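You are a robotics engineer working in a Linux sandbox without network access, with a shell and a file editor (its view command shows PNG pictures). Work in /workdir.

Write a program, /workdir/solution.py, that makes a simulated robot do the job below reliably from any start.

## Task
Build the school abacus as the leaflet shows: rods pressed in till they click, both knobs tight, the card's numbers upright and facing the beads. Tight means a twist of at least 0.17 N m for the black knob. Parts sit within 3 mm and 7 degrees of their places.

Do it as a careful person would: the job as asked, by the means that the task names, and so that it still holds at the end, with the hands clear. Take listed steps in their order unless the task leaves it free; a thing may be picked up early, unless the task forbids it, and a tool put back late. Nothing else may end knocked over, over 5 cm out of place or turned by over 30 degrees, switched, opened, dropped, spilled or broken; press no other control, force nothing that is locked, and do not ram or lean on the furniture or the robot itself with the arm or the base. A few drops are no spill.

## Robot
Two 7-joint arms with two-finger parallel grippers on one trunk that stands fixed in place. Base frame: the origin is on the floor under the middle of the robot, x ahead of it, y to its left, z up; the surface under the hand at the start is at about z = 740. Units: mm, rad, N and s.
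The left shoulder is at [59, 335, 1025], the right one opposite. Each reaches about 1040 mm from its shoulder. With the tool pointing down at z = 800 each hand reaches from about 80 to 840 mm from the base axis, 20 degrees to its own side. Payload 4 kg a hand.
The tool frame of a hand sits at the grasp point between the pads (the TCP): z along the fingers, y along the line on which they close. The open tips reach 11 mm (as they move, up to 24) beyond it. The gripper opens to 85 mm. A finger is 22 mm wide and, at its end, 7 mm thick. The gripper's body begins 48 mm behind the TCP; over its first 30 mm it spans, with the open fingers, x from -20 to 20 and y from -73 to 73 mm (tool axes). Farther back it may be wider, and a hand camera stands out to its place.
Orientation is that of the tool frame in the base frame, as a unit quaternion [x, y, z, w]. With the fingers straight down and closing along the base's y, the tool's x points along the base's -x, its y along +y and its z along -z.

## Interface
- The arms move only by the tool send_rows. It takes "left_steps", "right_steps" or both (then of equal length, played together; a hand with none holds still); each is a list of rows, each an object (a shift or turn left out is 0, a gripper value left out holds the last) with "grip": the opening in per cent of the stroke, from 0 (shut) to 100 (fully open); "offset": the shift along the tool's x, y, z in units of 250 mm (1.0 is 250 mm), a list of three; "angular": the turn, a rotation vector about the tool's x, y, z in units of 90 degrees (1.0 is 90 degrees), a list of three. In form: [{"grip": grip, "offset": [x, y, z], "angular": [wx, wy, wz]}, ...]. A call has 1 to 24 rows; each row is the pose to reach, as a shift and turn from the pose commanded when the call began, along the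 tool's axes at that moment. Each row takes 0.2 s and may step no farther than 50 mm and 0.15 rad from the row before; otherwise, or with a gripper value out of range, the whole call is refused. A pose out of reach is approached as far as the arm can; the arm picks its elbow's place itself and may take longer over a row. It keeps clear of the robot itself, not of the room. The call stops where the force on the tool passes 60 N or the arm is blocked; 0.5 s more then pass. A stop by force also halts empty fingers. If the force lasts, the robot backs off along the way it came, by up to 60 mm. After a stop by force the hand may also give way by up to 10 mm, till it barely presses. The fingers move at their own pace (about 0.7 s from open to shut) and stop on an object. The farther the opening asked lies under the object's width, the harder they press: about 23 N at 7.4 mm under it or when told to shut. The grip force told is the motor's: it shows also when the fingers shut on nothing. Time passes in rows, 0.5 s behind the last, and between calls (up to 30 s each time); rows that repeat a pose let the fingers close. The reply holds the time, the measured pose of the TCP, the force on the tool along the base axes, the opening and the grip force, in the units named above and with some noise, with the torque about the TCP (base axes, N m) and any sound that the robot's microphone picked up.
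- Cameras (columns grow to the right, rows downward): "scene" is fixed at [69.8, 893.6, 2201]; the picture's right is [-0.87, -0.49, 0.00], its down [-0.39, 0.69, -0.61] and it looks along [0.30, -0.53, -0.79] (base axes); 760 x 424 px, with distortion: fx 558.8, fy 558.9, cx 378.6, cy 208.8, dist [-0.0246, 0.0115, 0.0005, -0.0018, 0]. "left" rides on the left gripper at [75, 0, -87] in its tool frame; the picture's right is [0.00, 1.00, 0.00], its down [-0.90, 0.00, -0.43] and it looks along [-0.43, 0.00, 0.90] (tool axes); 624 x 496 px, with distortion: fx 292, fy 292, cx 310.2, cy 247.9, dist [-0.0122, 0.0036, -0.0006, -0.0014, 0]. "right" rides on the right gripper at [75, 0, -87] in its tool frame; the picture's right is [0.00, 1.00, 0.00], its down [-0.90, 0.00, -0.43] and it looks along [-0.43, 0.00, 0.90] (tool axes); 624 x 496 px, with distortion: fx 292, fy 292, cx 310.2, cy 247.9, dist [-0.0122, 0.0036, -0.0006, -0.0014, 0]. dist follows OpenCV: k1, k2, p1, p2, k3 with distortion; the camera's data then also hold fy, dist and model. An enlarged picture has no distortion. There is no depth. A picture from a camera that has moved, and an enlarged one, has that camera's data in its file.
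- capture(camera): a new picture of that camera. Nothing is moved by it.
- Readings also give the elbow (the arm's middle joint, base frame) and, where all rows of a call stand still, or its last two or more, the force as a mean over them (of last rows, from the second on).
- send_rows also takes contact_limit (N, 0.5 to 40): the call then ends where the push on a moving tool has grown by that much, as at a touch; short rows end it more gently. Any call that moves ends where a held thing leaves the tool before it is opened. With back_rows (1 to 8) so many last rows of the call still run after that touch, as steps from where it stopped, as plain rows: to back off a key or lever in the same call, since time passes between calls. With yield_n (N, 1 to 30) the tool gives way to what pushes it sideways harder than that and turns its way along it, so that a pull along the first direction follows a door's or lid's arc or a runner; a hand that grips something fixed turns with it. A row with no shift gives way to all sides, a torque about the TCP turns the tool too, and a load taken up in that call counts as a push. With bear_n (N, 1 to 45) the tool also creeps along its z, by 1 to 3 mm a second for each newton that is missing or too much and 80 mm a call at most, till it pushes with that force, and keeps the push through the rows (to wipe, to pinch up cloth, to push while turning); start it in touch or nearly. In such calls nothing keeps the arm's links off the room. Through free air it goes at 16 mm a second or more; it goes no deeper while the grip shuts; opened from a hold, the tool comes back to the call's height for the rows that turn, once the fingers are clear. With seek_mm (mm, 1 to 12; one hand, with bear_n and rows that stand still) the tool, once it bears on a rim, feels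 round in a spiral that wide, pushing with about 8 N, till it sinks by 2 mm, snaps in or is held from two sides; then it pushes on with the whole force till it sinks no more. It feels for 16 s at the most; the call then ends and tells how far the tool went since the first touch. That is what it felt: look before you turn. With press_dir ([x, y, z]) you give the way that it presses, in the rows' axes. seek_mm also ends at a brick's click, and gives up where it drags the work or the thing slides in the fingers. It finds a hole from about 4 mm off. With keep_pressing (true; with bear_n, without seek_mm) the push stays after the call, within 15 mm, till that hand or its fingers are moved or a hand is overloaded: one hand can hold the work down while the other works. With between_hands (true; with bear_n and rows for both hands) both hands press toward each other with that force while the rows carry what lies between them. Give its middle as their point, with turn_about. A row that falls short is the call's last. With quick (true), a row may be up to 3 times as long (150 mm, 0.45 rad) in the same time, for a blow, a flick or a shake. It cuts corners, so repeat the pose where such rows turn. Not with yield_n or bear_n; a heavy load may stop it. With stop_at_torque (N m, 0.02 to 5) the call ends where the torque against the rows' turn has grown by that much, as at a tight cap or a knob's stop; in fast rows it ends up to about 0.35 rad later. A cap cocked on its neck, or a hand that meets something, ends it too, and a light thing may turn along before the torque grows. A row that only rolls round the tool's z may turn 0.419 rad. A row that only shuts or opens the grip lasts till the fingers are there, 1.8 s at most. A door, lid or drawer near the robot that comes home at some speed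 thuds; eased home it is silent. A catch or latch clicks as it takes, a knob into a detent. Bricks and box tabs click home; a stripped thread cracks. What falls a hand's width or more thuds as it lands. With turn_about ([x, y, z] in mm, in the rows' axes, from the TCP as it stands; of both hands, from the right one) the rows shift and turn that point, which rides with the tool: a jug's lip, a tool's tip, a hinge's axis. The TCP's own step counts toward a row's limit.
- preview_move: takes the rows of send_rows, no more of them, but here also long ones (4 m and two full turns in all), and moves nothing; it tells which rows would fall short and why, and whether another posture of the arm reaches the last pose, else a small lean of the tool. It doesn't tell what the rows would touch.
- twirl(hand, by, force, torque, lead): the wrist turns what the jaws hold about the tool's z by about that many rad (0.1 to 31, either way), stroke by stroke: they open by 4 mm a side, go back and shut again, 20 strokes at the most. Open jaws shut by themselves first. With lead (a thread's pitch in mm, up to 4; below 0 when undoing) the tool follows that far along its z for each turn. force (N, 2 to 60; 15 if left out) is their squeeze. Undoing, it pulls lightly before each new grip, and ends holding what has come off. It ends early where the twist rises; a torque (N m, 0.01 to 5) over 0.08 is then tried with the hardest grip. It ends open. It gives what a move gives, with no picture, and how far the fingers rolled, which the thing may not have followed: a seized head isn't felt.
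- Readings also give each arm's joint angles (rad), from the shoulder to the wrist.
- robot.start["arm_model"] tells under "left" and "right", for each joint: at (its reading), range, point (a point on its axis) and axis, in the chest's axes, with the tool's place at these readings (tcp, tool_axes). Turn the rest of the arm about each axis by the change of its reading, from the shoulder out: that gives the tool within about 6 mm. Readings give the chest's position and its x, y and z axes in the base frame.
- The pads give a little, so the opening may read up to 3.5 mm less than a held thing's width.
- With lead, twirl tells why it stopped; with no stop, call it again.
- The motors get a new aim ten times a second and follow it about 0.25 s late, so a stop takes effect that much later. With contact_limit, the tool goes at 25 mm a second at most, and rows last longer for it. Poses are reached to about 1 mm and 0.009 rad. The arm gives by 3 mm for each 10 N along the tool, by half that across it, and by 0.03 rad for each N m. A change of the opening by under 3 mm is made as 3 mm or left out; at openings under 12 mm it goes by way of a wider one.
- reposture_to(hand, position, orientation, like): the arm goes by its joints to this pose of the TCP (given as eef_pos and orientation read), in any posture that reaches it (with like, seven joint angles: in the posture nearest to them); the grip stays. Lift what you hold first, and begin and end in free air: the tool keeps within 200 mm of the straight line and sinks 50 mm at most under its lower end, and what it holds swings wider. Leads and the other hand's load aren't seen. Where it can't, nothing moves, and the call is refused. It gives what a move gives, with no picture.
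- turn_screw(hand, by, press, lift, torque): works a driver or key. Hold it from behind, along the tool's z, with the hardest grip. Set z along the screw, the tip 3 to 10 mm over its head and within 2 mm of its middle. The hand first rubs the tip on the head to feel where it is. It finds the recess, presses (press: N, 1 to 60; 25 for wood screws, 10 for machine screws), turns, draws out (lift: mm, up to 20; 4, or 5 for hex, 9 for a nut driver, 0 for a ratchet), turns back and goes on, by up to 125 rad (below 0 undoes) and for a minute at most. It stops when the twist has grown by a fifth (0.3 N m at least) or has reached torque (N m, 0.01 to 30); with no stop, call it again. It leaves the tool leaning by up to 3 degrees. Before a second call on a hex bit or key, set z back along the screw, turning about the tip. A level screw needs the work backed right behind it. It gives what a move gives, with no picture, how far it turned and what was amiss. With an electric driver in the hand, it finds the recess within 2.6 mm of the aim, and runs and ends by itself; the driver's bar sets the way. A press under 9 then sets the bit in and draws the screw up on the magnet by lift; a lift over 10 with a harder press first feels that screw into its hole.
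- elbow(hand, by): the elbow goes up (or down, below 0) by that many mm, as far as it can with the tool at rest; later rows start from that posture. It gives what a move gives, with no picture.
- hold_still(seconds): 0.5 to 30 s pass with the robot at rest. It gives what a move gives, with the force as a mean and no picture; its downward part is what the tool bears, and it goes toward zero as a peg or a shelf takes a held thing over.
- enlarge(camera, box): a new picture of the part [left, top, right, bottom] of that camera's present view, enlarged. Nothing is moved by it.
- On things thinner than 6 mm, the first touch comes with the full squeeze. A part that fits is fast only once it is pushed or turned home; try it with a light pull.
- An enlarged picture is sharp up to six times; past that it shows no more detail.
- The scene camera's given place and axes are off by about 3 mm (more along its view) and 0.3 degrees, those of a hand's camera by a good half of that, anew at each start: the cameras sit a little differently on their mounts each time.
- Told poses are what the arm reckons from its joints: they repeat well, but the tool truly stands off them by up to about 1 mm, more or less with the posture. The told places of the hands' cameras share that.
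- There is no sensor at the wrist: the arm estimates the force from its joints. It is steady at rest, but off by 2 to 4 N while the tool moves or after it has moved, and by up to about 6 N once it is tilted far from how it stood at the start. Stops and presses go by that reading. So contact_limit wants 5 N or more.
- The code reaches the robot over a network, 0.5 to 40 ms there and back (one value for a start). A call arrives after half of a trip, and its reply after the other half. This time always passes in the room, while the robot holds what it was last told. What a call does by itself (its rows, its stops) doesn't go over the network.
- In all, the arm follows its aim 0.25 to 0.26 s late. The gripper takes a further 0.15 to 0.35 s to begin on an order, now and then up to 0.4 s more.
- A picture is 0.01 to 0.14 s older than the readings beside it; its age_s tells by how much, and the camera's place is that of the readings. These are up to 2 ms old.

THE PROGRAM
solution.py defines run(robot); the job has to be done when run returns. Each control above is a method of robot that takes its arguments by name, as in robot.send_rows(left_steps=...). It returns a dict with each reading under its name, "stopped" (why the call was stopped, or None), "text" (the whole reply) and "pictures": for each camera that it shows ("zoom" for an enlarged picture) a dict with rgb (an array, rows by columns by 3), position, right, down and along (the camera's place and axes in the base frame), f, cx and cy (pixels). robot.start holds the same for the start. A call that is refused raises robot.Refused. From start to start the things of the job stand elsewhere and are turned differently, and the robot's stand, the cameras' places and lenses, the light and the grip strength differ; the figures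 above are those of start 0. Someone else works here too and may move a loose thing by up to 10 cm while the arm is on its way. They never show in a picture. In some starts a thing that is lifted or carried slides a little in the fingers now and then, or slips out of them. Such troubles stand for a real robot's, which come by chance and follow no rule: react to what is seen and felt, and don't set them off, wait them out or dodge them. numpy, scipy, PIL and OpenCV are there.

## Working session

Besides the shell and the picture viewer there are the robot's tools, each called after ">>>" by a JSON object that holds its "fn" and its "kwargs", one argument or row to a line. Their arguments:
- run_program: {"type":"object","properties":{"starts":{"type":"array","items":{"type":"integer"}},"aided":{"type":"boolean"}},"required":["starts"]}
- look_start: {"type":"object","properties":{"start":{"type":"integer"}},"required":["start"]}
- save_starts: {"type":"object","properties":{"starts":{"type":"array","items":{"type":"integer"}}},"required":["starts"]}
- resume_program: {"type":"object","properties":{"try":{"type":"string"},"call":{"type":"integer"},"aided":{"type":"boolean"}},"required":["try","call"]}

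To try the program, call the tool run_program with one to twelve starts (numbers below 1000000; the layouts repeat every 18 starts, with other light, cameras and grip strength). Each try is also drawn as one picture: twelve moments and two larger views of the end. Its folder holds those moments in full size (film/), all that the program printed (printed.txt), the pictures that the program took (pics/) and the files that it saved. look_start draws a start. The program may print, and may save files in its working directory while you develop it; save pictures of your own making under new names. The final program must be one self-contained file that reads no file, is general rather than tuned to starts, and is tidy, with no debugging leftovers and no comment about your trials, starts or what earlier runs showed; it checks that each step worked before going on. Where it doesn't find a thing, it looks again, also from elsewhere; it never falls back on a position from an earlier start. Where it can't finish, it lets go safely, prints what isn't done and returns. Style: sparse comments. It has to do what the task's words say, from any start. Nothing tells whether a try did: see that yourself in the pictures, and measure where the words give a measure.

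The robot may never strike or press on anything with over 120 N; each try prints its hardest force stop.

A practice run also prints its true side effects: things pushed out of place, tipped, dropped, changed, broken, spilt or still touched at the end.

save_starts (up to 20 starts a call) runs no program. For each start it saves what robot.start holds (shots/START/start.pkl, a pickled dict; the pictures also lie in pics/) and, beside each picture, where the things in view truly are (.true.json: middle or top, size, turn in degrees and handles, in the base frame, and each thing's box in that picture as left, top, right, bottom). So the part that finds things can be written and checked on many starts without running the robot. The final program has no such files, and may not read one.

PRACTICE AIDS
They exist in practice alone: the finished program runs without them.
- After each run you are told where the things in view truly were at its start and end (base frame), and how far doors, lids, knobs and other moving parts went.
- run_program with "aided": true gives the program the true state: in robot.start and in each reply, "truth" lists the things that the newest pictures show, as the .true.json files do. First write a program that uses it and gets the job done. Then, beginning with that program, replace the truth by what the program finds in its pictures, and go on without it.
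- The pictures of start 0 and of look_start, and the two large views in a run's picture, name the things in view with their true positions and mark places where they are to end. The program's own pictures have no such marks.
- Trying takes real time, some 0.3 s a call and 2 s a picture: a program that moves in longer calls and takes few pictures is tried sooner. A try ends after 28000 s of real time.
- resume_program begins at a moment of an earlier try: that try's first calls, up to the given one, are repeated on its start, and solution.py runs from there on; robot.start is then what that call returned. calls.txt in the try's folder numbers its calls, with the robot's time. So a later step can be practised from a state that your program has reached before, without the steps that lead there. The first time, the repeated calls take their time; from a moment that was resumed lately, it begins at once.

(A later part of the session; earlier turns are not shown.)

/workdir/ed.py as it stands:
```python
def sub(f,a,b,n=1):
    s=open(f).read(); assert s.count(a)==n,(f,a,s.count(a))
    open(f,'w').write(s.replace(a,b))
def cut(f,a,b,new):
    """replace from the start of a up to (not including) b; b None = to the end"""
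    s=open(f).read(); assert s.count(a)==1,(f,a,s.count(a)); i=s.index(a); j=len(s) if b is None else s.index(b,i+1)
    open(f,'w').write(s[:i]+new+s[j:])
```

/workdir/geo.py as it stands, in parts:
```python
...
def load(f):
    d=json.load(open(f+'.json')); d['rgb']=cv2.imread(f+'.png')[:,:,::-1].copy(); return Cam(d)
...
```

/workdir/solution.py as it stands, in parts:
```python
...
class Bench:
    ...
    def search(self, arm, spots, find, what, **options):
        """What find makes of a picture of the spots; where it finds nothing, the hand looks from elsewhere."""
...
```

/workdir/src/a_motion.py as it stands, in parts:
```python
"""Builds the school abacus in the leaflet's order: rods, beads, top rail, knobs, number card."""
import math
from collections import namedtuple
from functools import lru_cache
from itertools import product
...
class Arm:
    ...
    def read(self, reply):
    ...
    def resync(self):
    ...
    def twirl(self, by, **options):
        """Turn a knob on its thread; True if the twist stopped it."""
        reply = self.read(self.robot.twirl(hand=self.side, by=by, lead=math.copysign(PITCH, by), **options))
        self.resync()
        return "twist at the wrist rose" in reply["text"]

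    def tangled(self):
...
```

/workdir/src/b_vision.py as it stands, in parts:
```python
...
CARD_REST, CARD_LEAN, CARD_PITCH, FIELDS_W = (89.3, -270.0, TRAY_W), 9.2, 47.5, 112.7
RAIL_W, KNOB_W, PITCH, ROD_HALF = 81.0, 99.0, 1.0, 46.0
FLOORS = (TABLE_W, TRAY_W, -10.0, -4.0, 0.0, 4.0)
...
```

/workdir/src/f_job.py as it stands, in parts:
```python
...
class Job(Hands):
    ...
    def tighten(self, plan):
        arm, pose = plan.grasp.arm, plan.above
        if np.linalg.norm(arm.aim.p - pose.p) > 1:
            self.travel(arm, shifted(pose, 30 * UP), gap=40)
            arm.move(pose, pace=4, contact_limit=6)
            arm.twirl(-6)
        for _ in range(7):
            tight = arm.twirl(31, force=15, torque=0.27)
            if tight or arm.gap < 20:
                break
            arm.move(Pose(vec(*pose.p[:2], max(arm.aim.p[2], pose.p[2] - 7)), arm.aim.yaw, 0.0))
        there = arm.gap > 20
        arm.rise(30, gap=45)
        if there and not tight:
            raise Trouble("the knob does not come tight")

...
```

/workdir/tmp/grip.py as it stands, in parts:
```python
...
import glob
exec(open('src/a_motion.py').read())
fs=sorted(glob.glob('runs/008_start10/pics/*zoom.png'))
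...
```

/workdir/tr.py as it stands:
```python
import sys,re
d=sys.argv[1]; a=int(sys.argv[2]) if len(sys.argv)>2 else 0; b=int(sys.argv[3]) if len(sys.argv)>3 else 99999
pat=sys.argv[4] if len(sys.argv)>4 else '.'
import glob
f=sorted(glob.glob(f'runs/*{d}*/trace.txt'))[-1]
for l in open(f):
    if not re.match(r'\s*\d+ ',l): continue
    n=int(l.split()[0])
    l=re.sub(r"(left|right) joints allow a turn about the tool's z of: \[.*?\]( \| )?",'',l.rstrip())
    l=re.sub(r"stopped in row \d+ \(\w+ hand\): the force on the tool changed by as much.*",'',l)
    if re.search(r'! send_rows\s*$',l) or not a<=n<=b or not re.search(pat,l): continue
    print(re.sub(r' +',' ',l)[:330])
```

```bash
cd /workdir && python - <<'E'
from ed import *
sub('src/a_motion.py','''        """Turn a knob on its thread; True if the twist stopped it."""
        reply = self.read(self.robot.twirl(hand=self.side, by=by, lead=math.copysign(PITCH, by), **options))
        self.resync()
        return "twist at the wrist rose" in reply["text"]
''','''        """Turn a knob on its thread; the twist that stopped it, or 0."""
        reply = self.read(self.robot.twirl(hand=self.side, by=by, lead=math.copysign(PITCH, by), **options))
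        self.resync()
        if "twist at the wrist rose" in reply["text"]:
            return options.get("torque", 0.0)
        slip = re.search(r"at about ([\\d.]+) N m", reply["text"])
        return float(slip[1]) if slip else 0.0
''')
sub('src/a_motion.py','import math\n','import math\nimport re\n')
sub('src/f_job.py','''            tight = arm.twirl(31, force=15, torque=0.27)
''','''            # The wrist's estimate of the twist is coarse, hence the wide margin.
            tight = arm.twirl(31, force=15, torque=2.7 * TIGHT) > 2 * TIGHT
''')
sub('src/b_vision.py','RAIL_W, KNOB_W, PITCH, ROD_HALF = 81.0, 99.0, 1.0, 46.0','RAIL_W, KNOB_W, ROD_HALF = 81.0, 99.0, 46.0\nPITCH, TIGHT = 1.0, 0.17')
E
grep -n "twirl" src/*.py; grep -n "def tighten" -A18 src/f_job.py; mkdir -p old/v27 && cp src/*.py old/v27/ && cat src/*.py > solution.py && cp solution.py final_v27.py && python - <<'E'
import re
exec(open('solution.py').read())
print(re.search(r"at about ([\d.]+) N m",'stopped: it turns too hard, or the strokes slip, at about 0.81 N m')[1], 2.7*TIGHT)
E
md5sum solution.py
```

```text
src/a_motion.py:221:    def twirl(self, by, **options):
src/a_motion.py:223:        reply = self.read(self.robot.twirl(hand=self.side, by=by, lead=math.copysign(PITCH, by), **options))
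src/f_job.py:389:            arm.twirl(-6)
src/f_job.py:392:            tight = arm.twirl(31, force=15, torque=2.7 * TIGHT) > 2 * TIGHT
384:    def tighten(self, plan):
385-        arm, pose = plan.grasp.arm, plan.above
386-        if np.linalg.norm(arm.aim.p - pose.p) > 1:
387-            self.travel(arm, shifted(pose, 30 * UP), gap=40)
388-            arm.move(pose, pace=4, contact_limit=6)
389-            arm.twirl(-6)
390-        for _ in range(7):
391-            # The wrist's estimate of the twist is coarse, hence the wide margin.
392-            tight = arm.twirl(31, force=15, torque=2.7 * TIGHT) > 2 * TIGHT
393-            if tight or arm.gap < 20:
394-                break
395-            arm.move(Pose(vec(*pose.p[:2], max(arm.aim.p[2], pose.p[2] - 7)), arm.aim.yaw, 0.0))
396-        there = arm.gap > 20
397-        arm.rise(30, gap=45)
398-        if there and not tight:
399-            raise Trouble("the knob does not come tight")
400-
401-    def look_at_card(self, arm, foot):
402-        """The middle of the card's row of numbers in the kit's frame, and the row's slope."""
0.81 0.4590000000000001
dca85e01b2b7e652966d02a2c1355a8a  solution.py
```

>>> {"fn": "run_program", "kwargs": {
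  "starts": [144,145,146,147,148,149,150,151,152,153,154,155]
}}

```text
start 144: the program ran to its end; ended at 603 s after 278 calls; force stops 0; side effects: none; picture: runs/038_start144/film.png
truly, at the start (base frame, mm): red bead middle [553.0, 244.0, 759.0], turned -9.0 degrees; red bead middle [713.0, 293.0, 751.0], turned 56.0 degrees; red bead middle [411.0, 65.0, 753.0], turned -75.0 degrees; yellow bead middle [488.0, 336.0, 747.0], turned 134.0 degrees; yellow bead middle [656.0, 266.0, 759.0], turned 162.0 degrees; green bead middle [731.0, 212.0, 747.0], turned 38.0 degrees; green bead middle [401.0, 220.0, 747.0], turned 69.0 degrees; green bead middle [476.0, 234.0, 759.0], turned 78.0 degrees; green bead middle [648.0, 48.0, 759.0], turned 95.0 degrees; blue bead middle [398.0, 305.0, 747.0], turned -116.0 degrees; blue bead middle [631.0, 127.0, 759.0], turned 88.0 degrees; top rail middle [460.0, -60.0, 765.0], turned -90.0 degrees; number card middle [643.0, -330.0, 814.0], turned -90.0 degrees; steel rod middle [467.0, -261.0, 798.0], turned -90.0 degrees; steel rod middle [467.0, -307.0, 798.0], turned -90.0 degrees; steel rod middle [467.0, -354.0, 798.0], turned -90.0 degrees
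truly, at the end (base frame, mm): red bead middle [551.0, 13.0, 781.0], turned -25.0 degrees; red bead middle [713.0, 293.0, 751.0], turned 56.0 degrees; red bead middle [551.0, 12.0, 795.0], turned 9.0 degrees; yellow bead middle [488.0, 336.0, 747.0], turned 134.0 degrees; yellow bead middle [497.0, 129.0, 759.0], turned 161.0 degrees; green bead middle [731.0, 212.0, 747.0], turned 38.0 degrees; green bead middle [401.0, 220.0, 747.0], turned 69.0 degrees; green bead middle [648.0, 48.0, 759.0], turned 95.0 degrees; blue bead middle [398.0, 305.0, 747.0], turned -116.0 degrees; blue bead middle [631.0, 127.0, 759.0], turned 88.0 degrees; top rail middle [460.0, -60.0, 765.0], turned -90.0 degrees; number card middle [644.0, -330.0, 814.0], turned -90.0 degrees; steel rod middle [551.0, 12.0, 806.0], turned -90.0 degrees; steel rod middle [552.0, -36.0, 806.0], turned -80.0 degrees; steel rod middle [552.0, -84.0, 806.0], turned -103.0 degrees; steel rod middle [552.0, -132.0, 806.0], turned -89.0 degrees
threading red bead 3: there is no room to take the part
threading red bead 3: there is no room to take the part
threading red bead 3: there is no room to take the part
threading red bead 3: there is no room to take the part
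threading red bead 3: there is no room to take the part
threading red bead 3: there is no room to take the part
threading red bead 3: there is no room to take the part
threading red bead 3: there is no room to take the part
Not done: threading red bead 3; threading yellow bead 1; threading yellow bead 2; threading green bead 1; threading green bead 2; threading green bead 3; threading green bead 4; threading blue bead 1; threading blue bead 2; fitting the top rail; tightening the right knob; tightening the left knob; standing the card in its slot

start 145: the program ran to its end; ended at 1220 s after 415 calls; force stops 0; side effects: none; picture: runs/038_start145/film.png
truly, at the start (base frame, mm): red bead middle [548.0, 156.0, 759.0], turned -8.0 degrees; red bead middle [781.0, 230.0, 747.0], turned -179.0 degrees; red bead middle [485.0, 365.0, 747.0], turned -101.0 degrees; yellow bead middle [599.0, 346.0, 747.0], turned 136.0 degrees; yellow bead middle [496.0, 175.0, 759.0], turned 156.0 degrees; green bead middle [731.0, 313.0, 759.0], turned -148.0 degrees; green bead middle [492.0, 292.0, 759.0], turned -46.0 degrees; green bead middle [650.0, 366.0, 747.0], turned -119.0 degrees; green bead middle [721.0, 63.0, 759.0], turned 87.0 degrees; blue bead middle [720.0, -68.0, 759.0], turned -62.0 degrees; blue bead middle [690.0, 154.0, 759.0], turned -23.0 degrees; top rail middle [510.0, -60.0, 765.0], turned -90.0 degrees; number card middle [693.0, -330.0, 814.0], turned -90.0 degrees; steel rod middle [517.0, -261.0, 798.0], turned -90.0 degrees; steel rod middle [517.0, -307.0, 798.0], turned -90.0 degrees; steel rod middle [517.0, -354.0, 798.0], turned -90.0 degrees
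truly, at the end (base frame, mm): red bead middle [603.0, 12.0, 795.0], turned -20.0 degrees; red bead middle [602.0, 12.0, 809.0], turned 113.0 degrees; red bead middle [603.0, 12.0, 781.0], turned -98.0 degrees; yellow bead middle [603.0, -36.0, 795.0], turned 145.0 degrees; yellow bead middle [603.0, -36.0, 781.0], turned 159.0 degrees; green bead middle [603.0, -84.0, 795.0], turned 166.0 degrees; green bead middle [603.0, -84.0, 781.0], turned -48.0 degrees; green bead middle [602.0, -83.0, 823.0], turned -117.0 degrees; green bead middle [602.0, -84.0, 809.0], turned 66.0 degrees; blue bead middle [601.0, -132.0, 795.0], turned 5.0 degrees; blue bead middle [602.0, -131.0, 781.0], turned -46.0 degrees; top rail middle [603.0, -60.0, 850.0], turned -90.0 degrees; number card middle [637.0, -60.0, 822.0], turned -90.0 degrees; steel rod middle [602.0, 12.0, 806.0], turned -90.0 degrees; steel rod middle [602.0, -36.0, 806.0], turned -90.0 degrees; steel rod middle [602.0, -84.0, 806.0], turned -91.0 degrees

start 146: the program ran to its end; ended at 1452 s after 431 calls; force stops 0; side effects: none; picture: runs/038_start146/film.png
truly, at the start (base frame, mm): red bead middle [664.0, 239.0, 747.0], turned -116.0 degrees; red bead middle [627.0, 408.0, 759.0], turned 25.0 degrees; red bead middle [515.0, 487.0, 747.0], turned 7.0 degrees; yellow bead middle [386.0, 329.0, 759.0], turned 150.0 degrees; yellow bead middle [578.0, 490.0, 747.0], turned -120.0 degrees; green bead middle [628.0, 494.0, 747.0], turned -166.0 degrees; green bead middle [348.0, 126.0, 747.0], turned 18.0 degrees; green bead middle [623.0, 102.0, 759.0], turned 69.0 degrees; green bead middle [614.0, 238.0, 759.0], turned 6.0 degrees; blue bead middle [607.0, 173.0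, 759.0], turned -44.0 degrees; blue bead middle [545.0, 263.0, 759.0], turned -22.0 degrees; top rail middle [410.0, 90.0, 765.0], turned -90.0 degrees; number card middle [593.0, -180.0, 814.0], turned -90.0 degrees; steel rod middle [416.0, -111.0, 798.0], turned -90.0 degrees; steel rod middle [416.0, -157.0, 798.0], turned -90.0 degrees; steel rod middle [416.0, -204.0, 798.0], turned -90.0 degrees
truly, at the end (base frame, mm): red bead middle [502.0, 161.0, 809.0], turned -56.0 degrees; red bead middle [502.0, 162.0, 781.0], turned 19.0 degrees; red bead middle [502.0, 161.0, 795.0], turned 6.0 degrees; yellow bead middle [502.0, 114.0, 781.0], turned 134.0 degrees; yellow bead middle [502.0, 114.0, 795.0], turned -130.0 degrees; green bead middle [502.0, 66.0, 809.0], turned -160.0 degrees; green bead middle [502.0, 66.0, 823.0], turned 14.0 degrees; green bead middle [501.0, 66.0, 781.0], turned 70.0 degrees; green bead middle [502.0, 65.0, 795.0], turned 7.0 degrees; blue bead middle [502.0, 18.0, 795.0], turned -54.0 degrees; blue bead middle [501.0, 18.0, 781.0], turned -22.0 degrees; top rail middle [503.0, 90.0, 850.0], turned -90.0 degrees; number card middle [537.0, 91.0, 822.0], turned -90.0 degrees; steel rod middle [502.0, 162.0, 806.0], turned -88.0 degrees; steel rod middle [502.0, 114.0, 806.0], turned -90.0 degrees; steel rod middle [502.0, 66.0, 806.0], turned -90.0 degrees

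start 147: the program ran to its end; ended at 1254 s after 429 calls; force stops 0; side effects: none; picture: runs/038_start147/film.png
truly, at the start (base frame, mm): red bead middle [710.0, 96.0, 759.0], turned -39.0 degrees; red bead middle [799.0, 235.0, 747.0], turned -123.0 degrees; red bead middle [461.0, 163.0, 753.0], turned 77.0 degrees; yellow bead middle [631.0, 155.0, 759.0], turned -88.0 degrees; yellow bead middle [640.0, 294.0, 759.0], turned -170.0 degrees; green bead middle [770.0, 298.0, 747.0], turned -101.0 degrees; green bead middle [678.0, 246.0, 759.0], turned 87.0 degrees; green bead middle [524.0, 290.0, 759.0], turned 143.0 degrees; green bead middle [477.0, 394.0, 747.0], turned 162.0 degrees; blue bead middle [601.0, 384.0, 747.0], turned 59.0 degrees; blue bead middle [694.0, 302.0, 759.0], turned 17.0 degrees; top rail middle [510.0, -10.0, 765.0], turned -90.0 degrees; number card middle [693.0, -280.0, 814.0], turned -90.0 degrees; steel rod middle [516.0, -211.0, 798.0], turned -90.0 degrees; steel rod middle [516.0, -257.0, 798.0], turned -90.0 degrees; steel rod middle [516.0, -304.0, 798.0], turned -90.0 degrees
truly, at the end (base frame, mm): red bead middle [602.0, 62.0, 781.0], turned -43.0 degrees; red bead middle [602.0, 63.0, 795.0], turned 156.0 degrees; red bead middle [602.0, 62.0, 809.0], turned 127.0 degrees; yellow bead middle [602.0, 14.0, 795.0], turned -90.0 degrees; yellow bead middle [602.0, 14.0, 781.0], turned -173.0 degrees; green bead middle [601.0, -34.0, 823.0], turned -103.0 degrees; green bead middle [601.0, -34.0, 809.0], turned 83.0 degrees; green bead middle [602.0, -34.0, 781.0], turned 144.0 degrees; green bead middle [602.0, -34.0, 795.0], turned 159.0 degrees; blue bead middle [601.0, -81.0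, 795.0], turned 62.0 degrees; blue bead middle [601.0, -81.0, 781.0], turned 14.0 degrees; top rail middle [603.0, -11.0, 850.0], turned -90.0 degrees; number card middle [638.0, -10.0, 822.0], turned -90.0 degrees; steel rod middle [602.0, 62.0, 806.0], turned -90.0 degrees; steel rod middle [602.0, 14.0, 806.0], turned -91.0 degrees; steel rod middle [602.0, -34.0, 806.0], turned -90.0 degrees

start 148: the program ran to its end; ended at 1365 s after 503 calls; force stops 0; side effects: none; picture: runs/038_start148/film.png
truly, at the start (base frame, mm): red bead middle [457.0, 233.0, 753.0], turned 77.0 degrees; red bead middle [779.0, 383.0, 747.0], turned -178.0 degrees; red bead middle [453.0, 478.0, 747.0], turned 68.0 degrees; yellow bead middle [701.0, 66.0, 759.0], turned 171.0 degrees; yellow bead middle [694.0, 188.0, 759.0], turned 83.0 degrees; green bead middle [732.0, 395.0, 759.0], turned 32.0 degrees; green bead middle [454.0, 121.0, 747.0], turned 28.0 degrees; green bead middle [584.0, 374.0, 759.0], turned -81.0 degrees; green bead middle [696.0, 464.0, 759.0], turned -54.0 degrees; blue bead middle [648.0, 383.0, 759.0], turned -97.0 degrees; blue bead middle [451.0, 315.0, 747.0], turned -56.0 degrees; top rail middle [510.0, 90.0, 765.0], turned -90.0 degrees; number card middle [693.0, -180.0, 814.0], turned -90.0 degrees; steel rod middle [516.0, -111.0, 798.0], turned -90.0 degrees; steel rod middle [516.0, -157.0, 798.0], turned -90.0 degrees; steel rod middle [516.0, -204.0, 798.0], turned -90.0 degrees
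truly, at the end (base frame, mm): red bead middle [603.0, 161.0, 795.0], turned -132.0 degrees; red bead middle [603.0, 162.0, 809.0], turned 171.0 degrees; red bead middle [603.0, 161.0, 781.0], turned 63.0 degrees; yellow bead middle [603.0, 113.0, 795.0], turned 168.0 degrees; yellow bead middle [603.0, 113.0, 781.0], turned 76.0 degrees; green bead middle [602.0, 66.0, 809.0], turned 21.0 degrees; green bead middle [602.0, 66.0, 823.0], turned 20.0 degrees; green bead middle [602.0, 66.0, 795.0], turned -84.0 degrees; green bead middle [603.0, 65.0, 781.0], turned -63.0 degrees; blue bead middle [602.0, 17.0, 781.0], turned -94.0 degrees; blue bead middle [602.0, 18.0, 795.0], turned -116.0 degrees; top rail middle [603.0, 89.0, 850.0], turned -90.0 degrees; number card middle [637.0, 89.0, 822.0], turned -90.0 degrees; steel rod middle [603.0, 161.0, 806.0], turned -61.0 degrees; steel rod middle [602.0, 113.0, 806.0], turned -135.0 degrees; steel rod middle [602.0, 65.0, 806.0], turned -90.0 degrees
threading red bead 3: the part has slipped out of the fingers
tightening the right knob: the part has slipped out of the fingers

start 149: the program ran to its end; ended at 1341 s after 509 calls; force stops 0; side effects: none; picture: runs/038_start149/film.png
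truly, at the start (base frame, mm): red bead middle [657.0, 223.0, 759.0], turned -155.0 degrees; red bead middle [708.0, 447.0, 753.0], turned -83.0 degrees; red bead middle [472.0, 327.0, 759.0], turned -169.0 degrees; yellow bead middle [566.0, 535.0, 753.0], turned 178.0 degrees; yellow bead middle [544.0, 320.0, 759.0], turned -5.0 degrees; green bead middle [698.0, 530.0, 752.0], turned -120.0 degrees; green bead middle [639.0, 502.0, 759.0], turned 107.0 degrees; green bead middle [398.0, 313.0, 747.0], turned 99.0 degrees; green bead middle [639.0, 351.0, 759.0], turned -26.0 degrees; blue bead middle [388.0, 202.0, 747.0], turned -61.0 degrees; blue bead middle [514.0, 532.0, 752.0], turned 107.0 degrees; top rail middle [460.0, 140.0, 765.0], turned -90.0 degrees; number card middle [643.0, -130.0, 814.0], turned -90.0 degrees; steel rod middle [467.0, -61.0, 798.0], turned -90.0 degrees; steel rod middle [467.0, -107.0, 798.0], turned -90.0 degrees; steel rod middle [467.0, -154.0, 798.0], turned -90.0 degrees
truly, at the end (base frame, mm): red bead middle [551.0, 211.0, 795.0], turned -142.0 degrees; red bead middle [552.0, 212.0, 809.0], turned -171.0 degrees; red bead middle [551.0, 211.0, 781.0], turned -165.0 degrees; yellow bead middle [551.0, 164.0, 795.0], turned -165.0 degrees; yellow bead middle [551.0, 163.0, 781.0], turned -8.0 degrees; green bead middle [552.0, 116.0, 823.0], turned 91.0 degrees; green bead middle [551.0, 115.0, 781.0], turned 120.0 degrees; green bead middle [551.0, 115.0, 809.0], turned 73.0 degrees; green bead middle [551.0, 115.0, 795.0], turned -18.0 degrees; blue bead middle [550.0, 67.0, 781.0], turned -103.0 degrees; blue bead middle [551.0, 68.0, 795.0], turned 53.0 degrees; top rail middle [551.0, 140.0, 850.0], turned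 -90.0 degrees; number card middle [586.0, 141.0, 822.0], turned -90.0 degrees; steel rod middle [552.0, 211.0, 806.0], turned -90.0 degrees; steel rod middle [552.0, 163.0, 806.0], turned -89.0 degrees; steel rod middle [551.0, 115.0, 806.0], turned -90.0 degrees

start 150: the program ran to its end; ended at 1300 s after 475 calls; force stops 0; side effects: none; picture: runs/038_start150/film.png
truly, at the start (base frame, mm): red bead middle [606.0, 497.0, 759.0], turned 81.0 degrees; red bead middle [771.0, 492.0, 747.0], turned -155.0 degrees; red bead middle [527.0, 558.0, 747.0], turned 63.0 degrees; yellow bead middle [448.0, 466.0, 747.0], turned 68.0 degrees; yellow bead middle [733.0, 117.0, 759.0], turned -175.0 degrees; green bead middle [768.0, 363.0, 747.0], turned -169.0 degrees; green bead middle [708.0, 481.0, 759.0], turned 11.0 degrees; green bead middle [737.0, 216.0, 759.0], turned -162.0 degrees; green bead middle [458.0, 367.0, 753.0], turned -77.0 degrees; blue bead middle [459.0, 326.0, 752.0], turned -40.0 degrees; blue bead middle [654.0, 374.0, 759.0], turned 96.0 degrees; top rail middle [510.0, 140.0, 765.0], turned -90.0 degrees; number card middle [693.0, -130.0, 814.0], turned -90.0 degrees; steel rod middle [517.0, -61.0, 798.0], turned -90.0 degrees; steel rod middle [517.0, -107.0, 798.0], turned -90.0 degrees; steel rod middle [517.0, -154.0, 798.0], turned -90.0 degrees
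truly, at the end (base frame, mm): red bead middle [602.0, 212.0, 781.0], turned 86.0 degrees; red bead middle [602.0, 213.0, 809.0], turned 147.0 degrees; red bead middle [602.0, 213.0, 795.0], turned 71.0 degrees; yellow bead middle [601.0, 164.0, 781.0], turned 19.0 degrees; yellow bead middle [602.0, 165.0, 795.0], turned 134.0 degrees; green bead middle [602.0, 117.0, 809.0], turned 140.0 degrees; green bead middle [601.0, 116.0, 781.0], turned 15.0 degrees; green bead middle [602.0, 117.0, 795.0], turned -159.0 degrees; green bead middle [602.0, 117.0, 823.0], turned -50.0 degrees; blue bead middle [602.0, 69.0, 795.0], turned -144.0 degrees; blue bead middle [601.0, 68.0, 781.0], turned 98.0 degrees; top rail middle [601.0, 141.0, 850.0], turned -90.0 degrees; number card middle [637.0, 141.0, 822.0], turned -90.0 degrees; steel rod middle [602.0, 212.0, 806.0], turned -60.0 degrees; steel rod middle [602.0, 164.0, 806.0], turned -60.0 degrees; steel rod middle [602.0, 116.0, 806.0], turned -75.0 degrees
threading red bead 3: the part is no longer where it was

start 151: the program ran to its end; ended at 1252 s after 466 calls; force stops 0; side effects: none; picture: runs/038_start151/film.png
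truly, at the start (base frame, mm): red bead middle [590.0, 489.0, 747.0], turned -120.0 degrees; red bead middle [766.0, 309.0, 747.0], turned 118.0 degrees; red bead middle [452.0, 258.0, 747.0], turned 110.0 degrees; yellow bead middle [634.0, 331.0, 759.0], turned 12.0 degrees; yellow bead middle [664.0, 483.0, 753.0], turned 12.0 degrees; green bead middle [805.0, 395.0, 747.0], turned 142.0 degrees; green bead middle [662.0, 280.0, 759.0], turned -31.0 degrees; green bead middle [506.0, 395.0, 759.0], turned 113.0 degrees; green bead middle [450.0, 457.0, 747.0], turned -21.0 degrees; blue bead middle [731.0, 49.0, 759.0], turned 98.0 degrees; blue bead middle [687.0, 369.0, 759.0], turned 159.0 degrees; top rail middle [510.0, 90.0, 765.0], turned -90.0 degrees; number card middle [693.0, -180.0, 814.0], turned -90.0 degrees; steel rod middle [516.0, -111.0, 798.0], turned -90.0 degrees; steel rod middle [516.0, -157.0, 798.0], turned -90.0 degrees; steel rod middle [516.0, -204.0, 798.0], turned -90.0 degrees
truly, at the end (base frame, mm): red bead middle [602.0, 162.0, 781.0], turned -114.0 degrees; red bead middle [602.0, 162.0, 809.0], turned 20.0 degrees; red bead middle [602.0, 162.0, 795.0], turned 66.0 degrees; yellow bead middle [601.0, 113.0, 781.0], turned 7.0 degrees; yellow bead middle [601.0, 113.0, 795.0], turned -80.0 degrees; green bead middle [602.0, 65.0, 823.0], turned 138.0 degrees; green bead middle [602.0, 66.0, 781.0], turned -42.0 degrees; green bead middle [602.0, 66.0, 795.0], turned 112.0 degrees; green bead middle [602.0, 65.0, 809.0], turned -50.0 degrees; blue bead middle [602.0, 17.0, 795.0], turned 71.0 degrees; blue bead middle [602.0, 17.0, 781.0], turned 159.0 degrees; top rail middle [602.0, 90.0, 850.0], turned -90.0 degrees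; number card middle [637.0, 90.0, 822.0], turned -90.0 degrees; steel rod middle [602.0, 162.0, 806.0], turned -105.0 degrees; steel rod middle [602.0, 114.0, 806.0], turned -135.0 degrees; steel rod middle [602.0, 66.0, 806.0], turned -90.0 degrees

start 152: the program ran to its end; ended at 1263 s after 454 calls; force stops 0; side effects: none; picture: runs/038_start152/film.png
truly, at the start (base frame, mm): red bead middle [403.0, 21.0, 747.0], turned 143.0 degrees; red bead middle [726.0, 124.0, 747.0], turned 30.0 degrees; red bead middle [492.0, 338.0, 747.0], turned 62.0 degrees; yellow bead middle [518.0, 288.0, 759.0], turned -149.0 degrees; yellow bead middle [439.0, 208.0, 759.0], turned -14.0 degrees; green bead middle [738.0, 218.0, 747.0], turned -133.0 degrees; green bead middle [436.0, 357.0, 747.0], turned 53.0 degrees; green bead middle [648.0, 292.0, 759.0], turned -101.0 degrees; green bead middle [585.0, 354.0, 747.0], turned -109.0 degrees; blue bead middle [409.0, 290.0, 752.0], turned 107.0 degrees; blue bead middle [643.0, 134.0, 759.0], turned -57.0 degrees; top rail middle [460.0, -60.0, 765.0], turned -90.0 degrees; number card middle [643.0, -330.0, 814.0], turned -90.0 degrees; steel rod middle [466.0, -261.0, 798.0], turned -90.0 degrees; steel rod middle [466.0, -307.0, 798.0], turned -90.0 degrees; steel rod middle [466.0, -354.0, 798.0], turned -90.0 degrees
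truly, at the end (base frame, mm): red bead middle [553.0, 11.0, 781.0], turned -144.0 degrees; red bead middle [553.0, 11.0, 809.0], turned 72.0 degrees; red bead middle [553.0, 11.0, 795.0], turned 60.0 degrees; yellow bead middle [552.0, -37.0, 781.0], turned -155.0 degrees; yellow bead middle [552.0, -37.0, 795.0], turned -42.0 degrees; green bead middle [552.0, -84.0, 823.0], turned -103.0 degrees; green bead middle [552.0, -85.0, 795.0], turned 52.0 degrees; green bead middle [552.0, -85.0, 809.0], turned -103.0 degrees; green bead middle [551.0, -85.0, 781.0], turned -114.0 degrees; blue bead middle [552.0, -133.0, 795.0], turned 113.0 degrees; blue bead middle [552.0, -133.0, 781.0], turned -56.0 degrees; top rail middle [552.0, -60.0, 850.0], turned -90.0 degrees; number card middle [587.0, -62.0, 822.0], turned -90.0 degrees; steel rod middle [552.0, 12.0, 806.0], turned -90.0 degrees; steel rod middle [552.0, -36.0, 806.0], turned -90.0 degrees; steel rod middle [552.0, -84.0, 806.0], turned -90.0 degrees
threading red bead 2: the part is no longer where it was

start 153: the program ran to its end; ended at 1329 s after 474 calls; force stops 0; side effects: none; picture: runs/038_start153/film.png
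truly, at the start (base frame, mm): red bead middle [672.0, 79.0, 759.0], turned 95.0 degrees; red bead middle [665.0, 145.0, 759.0], turned -90.0 degrees; red bead middle [548.0, 333.0, 753.0], turned -4.0 degrees; yellow bead middle [675.0, 8.0, 759.0], turned 32.0 degrees; yellow bead middle [611.0, 365.0, 747.0], turned -2.0 degrees; green bead middle [715.0, 251.0, 747.0], turned 136.0 degrees; green bead middle [402.0, 260.0, 747.0], turned -52.0 degrees; green bead middle [412.0, 91.0, 753.0], turned 143.0 degrees; green bead middle [620.0, 118.0, 759.0], turned 6.0 degrees; blue bead middle [620.0, 218.0, 759.0], turned 64.0 degrees; blue bead middle [433.0, 318.0, 759.0], turned 158.0 degrees; top rail middle [460.0, -60.0, 765.0], turned -90.0 degrees; number card middle [643.0, -330.0, 814.0], turned -90.0 degrees; steel rod middle [467.0, -261.0, 798.0], turned -90.0 degrees; steel rod middle [467.0, -307.0, 798.0], turned -90.0 degrees; steel rod middle [467.0, -354.0, 798.0], turned -90.0 degrees
truly, at the end (base frame, mm): red bead middle [552.0, 13.0, 795.0], turned 88.0 degrees; red bead middle [553.0, 12.0, 781.0], turned -101.0 degrees; red bead middle [553.0, 12.0, 809.0], turned 31.0 degrees; yellow bead middle [552.0, -36.0, 795.0], turned 37.0 degrees; yellow bead middle [551.0, -36.0, 781.0], turned 7.0 degrees; green bead middle [551.0, -84.0, 809.0], turned 176.0 degrees; green bead middle [551.0, -83.0, 795.0], turned -106.0 degrees; green bead middle [552.0, -84.0, 823.0], turned -162.0 degrees; green bead middle [551.0, -83.0, 781.0], turned 6.0 degrees; blue bead middle [551.0, -132.0, 781.0], turned 63.0 degrees; blue bead middle [551.0, -132.0, 795.0], turned 154.0 degrees; top rail middle [552.0, -59.0, 850.0], turned -91.0 degrees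; number card middle [587.0, -59.0, 822.0], turned -90.0 degrees; steel rod middle [552.0, 13.0, 806.0], turned -90.0 degrees; steel rod middle [552.0, -35.0, 806.0], turned -90.0 degrees; steel rod middle [552.0, -83.0, 806.0], turned -90.0 degrees

start 154: the program ran to its end; ended at 1331 s after 480 calls; force stops 0; side effects: none; picture: runs/038_start154/film.png
truly, at the start (base frame, mm): red bead middle [614.0, 495.0, 747.0], turned -177.0 degrees; red bead middle [732.0, 265.0, 747.0], turned 8.0 degrees; red bead middle [494.0, 377.0, 759.0], turned 148.0 degrees; yellow bead middle [513.0, 259.0, 759.0], turned -147.0 degrees; yellow bead middle [713.0, 71.0, 753.0], turned 85.0 degrees; green bead middle [722.0, 443.0, 747.0], turned 74.0 degrees; green bead middle [508.0, 468.0, 759.0], turned -25.0 degrees; green bead middle [408.0, 146.0, 752.0], turned 109.0 degrees; green bead middle [460.0, 498.0, 747.0], turned -171.0 degrees; blue bead middle [593.0, 449.0, 759.0], turned -79.0 degrees; blue bead middle [697.0, 155.0, 759.0], turned -63.0 degrees; top rail middle [460.0, 90.0, 765.0], turned -90.0 degrees; number card middle [643.0, -180.0, 814.0], turned -90.0 degrees; steel rod middle [467.0, -111.0, 798.0], turned -90.0 degrees; steel rod middle [467.0, -157.0, 798.0], turned -90.0 degrees; steel rod middle [467.0, -204.0, 798.0], turned -90.0 degrees
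truly, at the end (base frame, mm): red bead middle [552.0, 162.0, 795.0], turned -159.0 degrees; red bead middle [552.0, 163.0, 809.0], turned 95.0 degrees; red bead middle [552.0, 162.0, 781.0], turned 145.0 degrees; yellow bead middle [551.0, 114.0, 781.0], turned -141.0 degrees; yellow bead middle [551.0, 114.0, 795.0], turned -76.0 degrees; green bead middle [551.0, 66.0, 809.0], turned 10.0 degrees; green bead middle [551.0, 67.0, 823.0], turned -27.0 degrees; green bead middle [551.0, 66.0, 795.0], turned 62.0 degrees; green bead middle [551.0, 66.0, 781.0], turned 170.0 degrees; blue bead middle [551.0, 18.0, 781.0], turned -67.0 degrees; blue bead middle [551.0, 19.0, 795.0], turned -70.0 degrees; top rail middle [552.0, 90.0, 850.0], turned -90.0 degrees; number card middle [587.0, 91.0, 822.0], turned -90.0 degrees; steel rod middle [552.0, 163.0, 806.0], turned -91.0 degrees; steel rod middle [552.0, 115.0, 806.0], turned -102.0 degrees; steel rod middle [551.0, 67.0, 806.0], turned -89.0 degrees
threading green bead 2: the part has slipped out of the fingers
threading green bead 2: the part is no longer where it was

start 155: the program ran to its end; ended at 1357 s after 485 calls; force stops 0; side effects: none; picture: runs/038_start155/film.png
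truly, at the start (base frame, mm): red bead middle [716.0, 107.0, 759.0], turned 83.0 degrees; red bead middle [729.0, 390.0, 759.0], turned 166.0 degrees; red bead middle [449.0, 220.0, 747.0], turned -1.0 degrees; yellow bead middle [749.0, 58.0, 759.0], turned -168.0 degrees; yellow bead middle [457.0, 328.0, 753.0], turned -84.0 degrees; green bead middle [793.0, 353.0, 747.0], turned 54.0 degrees; green bead middle [595.0, 298.0, 759.0], turned 66.0 degrees; green bead middle [716.0, 186.0, 759.0], turned -158.0 degrees; green bead middle [484.0, 441.0, 747.0], turned -108.0 degrees; blue bead middle [531.0, 352.0, 759.0], turned -6.0 degrees; blue bead middle [442.0, 122.0, 747.0], turned 94.0 degrees; top rail middle [510.0, 40.0, 765.0], turned -90.0 degrees; number card middle [693.0, -230.0, 814.0], turned -90.0 degrees; steel rod middle [517.0, -161.0, 798.0], turned -90.0 degrees; steel rod middle [517.0, -207.0, 798.0], turned -90.0 degrees; steel rod middle [517.0, -254.0, 798.0], turned -90.0 degrees
truly, at the end (base frame, mm): red bead middle [602.0, 112.0, 809.0], turned 49.0 degrees; red bead middle [602.0, 112.0, 795.0], turned 180.0 degrees; red bead middle [602.0, 111.0, 781.0], turned -59.0 degrees; yellow bead middle [601.0, 64.0, 795.0], turned 167.0 degrees; yellow bead middle [601.0, 64.0, 781.0], turned 81.0 degrees; green bead middle [601.0, 16.0, 823.0], turned 83.0 degrees; green bead middle [602.0, 16.0, 781.0], turned 82.0 degrees; green bead middle [601.0, 16.0, 809.0], turned -134.0 degrees; green bead middle [601.0, 16.0, 795.0], turned -99.0 degrees; blue bead middle [601.0, -32.0, 781.0], turned 0.0 degrees; blue bead middle [601.0, -32.0, 795.0], turned 76.0 degrees; top rail middle [602.0, 40.0, 850.0], turned -91.0 degrees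; number card middle [636.0, 40.0, 822.0], turned -90.0 degrees; steel rod middle [602.0, 112.0, 806.0], turned -135.0 degrees; steel rod middle [602.0, 64.0, 806.0], turned -90.0 degrees; steel rod middle [602.0, 16.0, 806.0], turned -100.0 degrees
```

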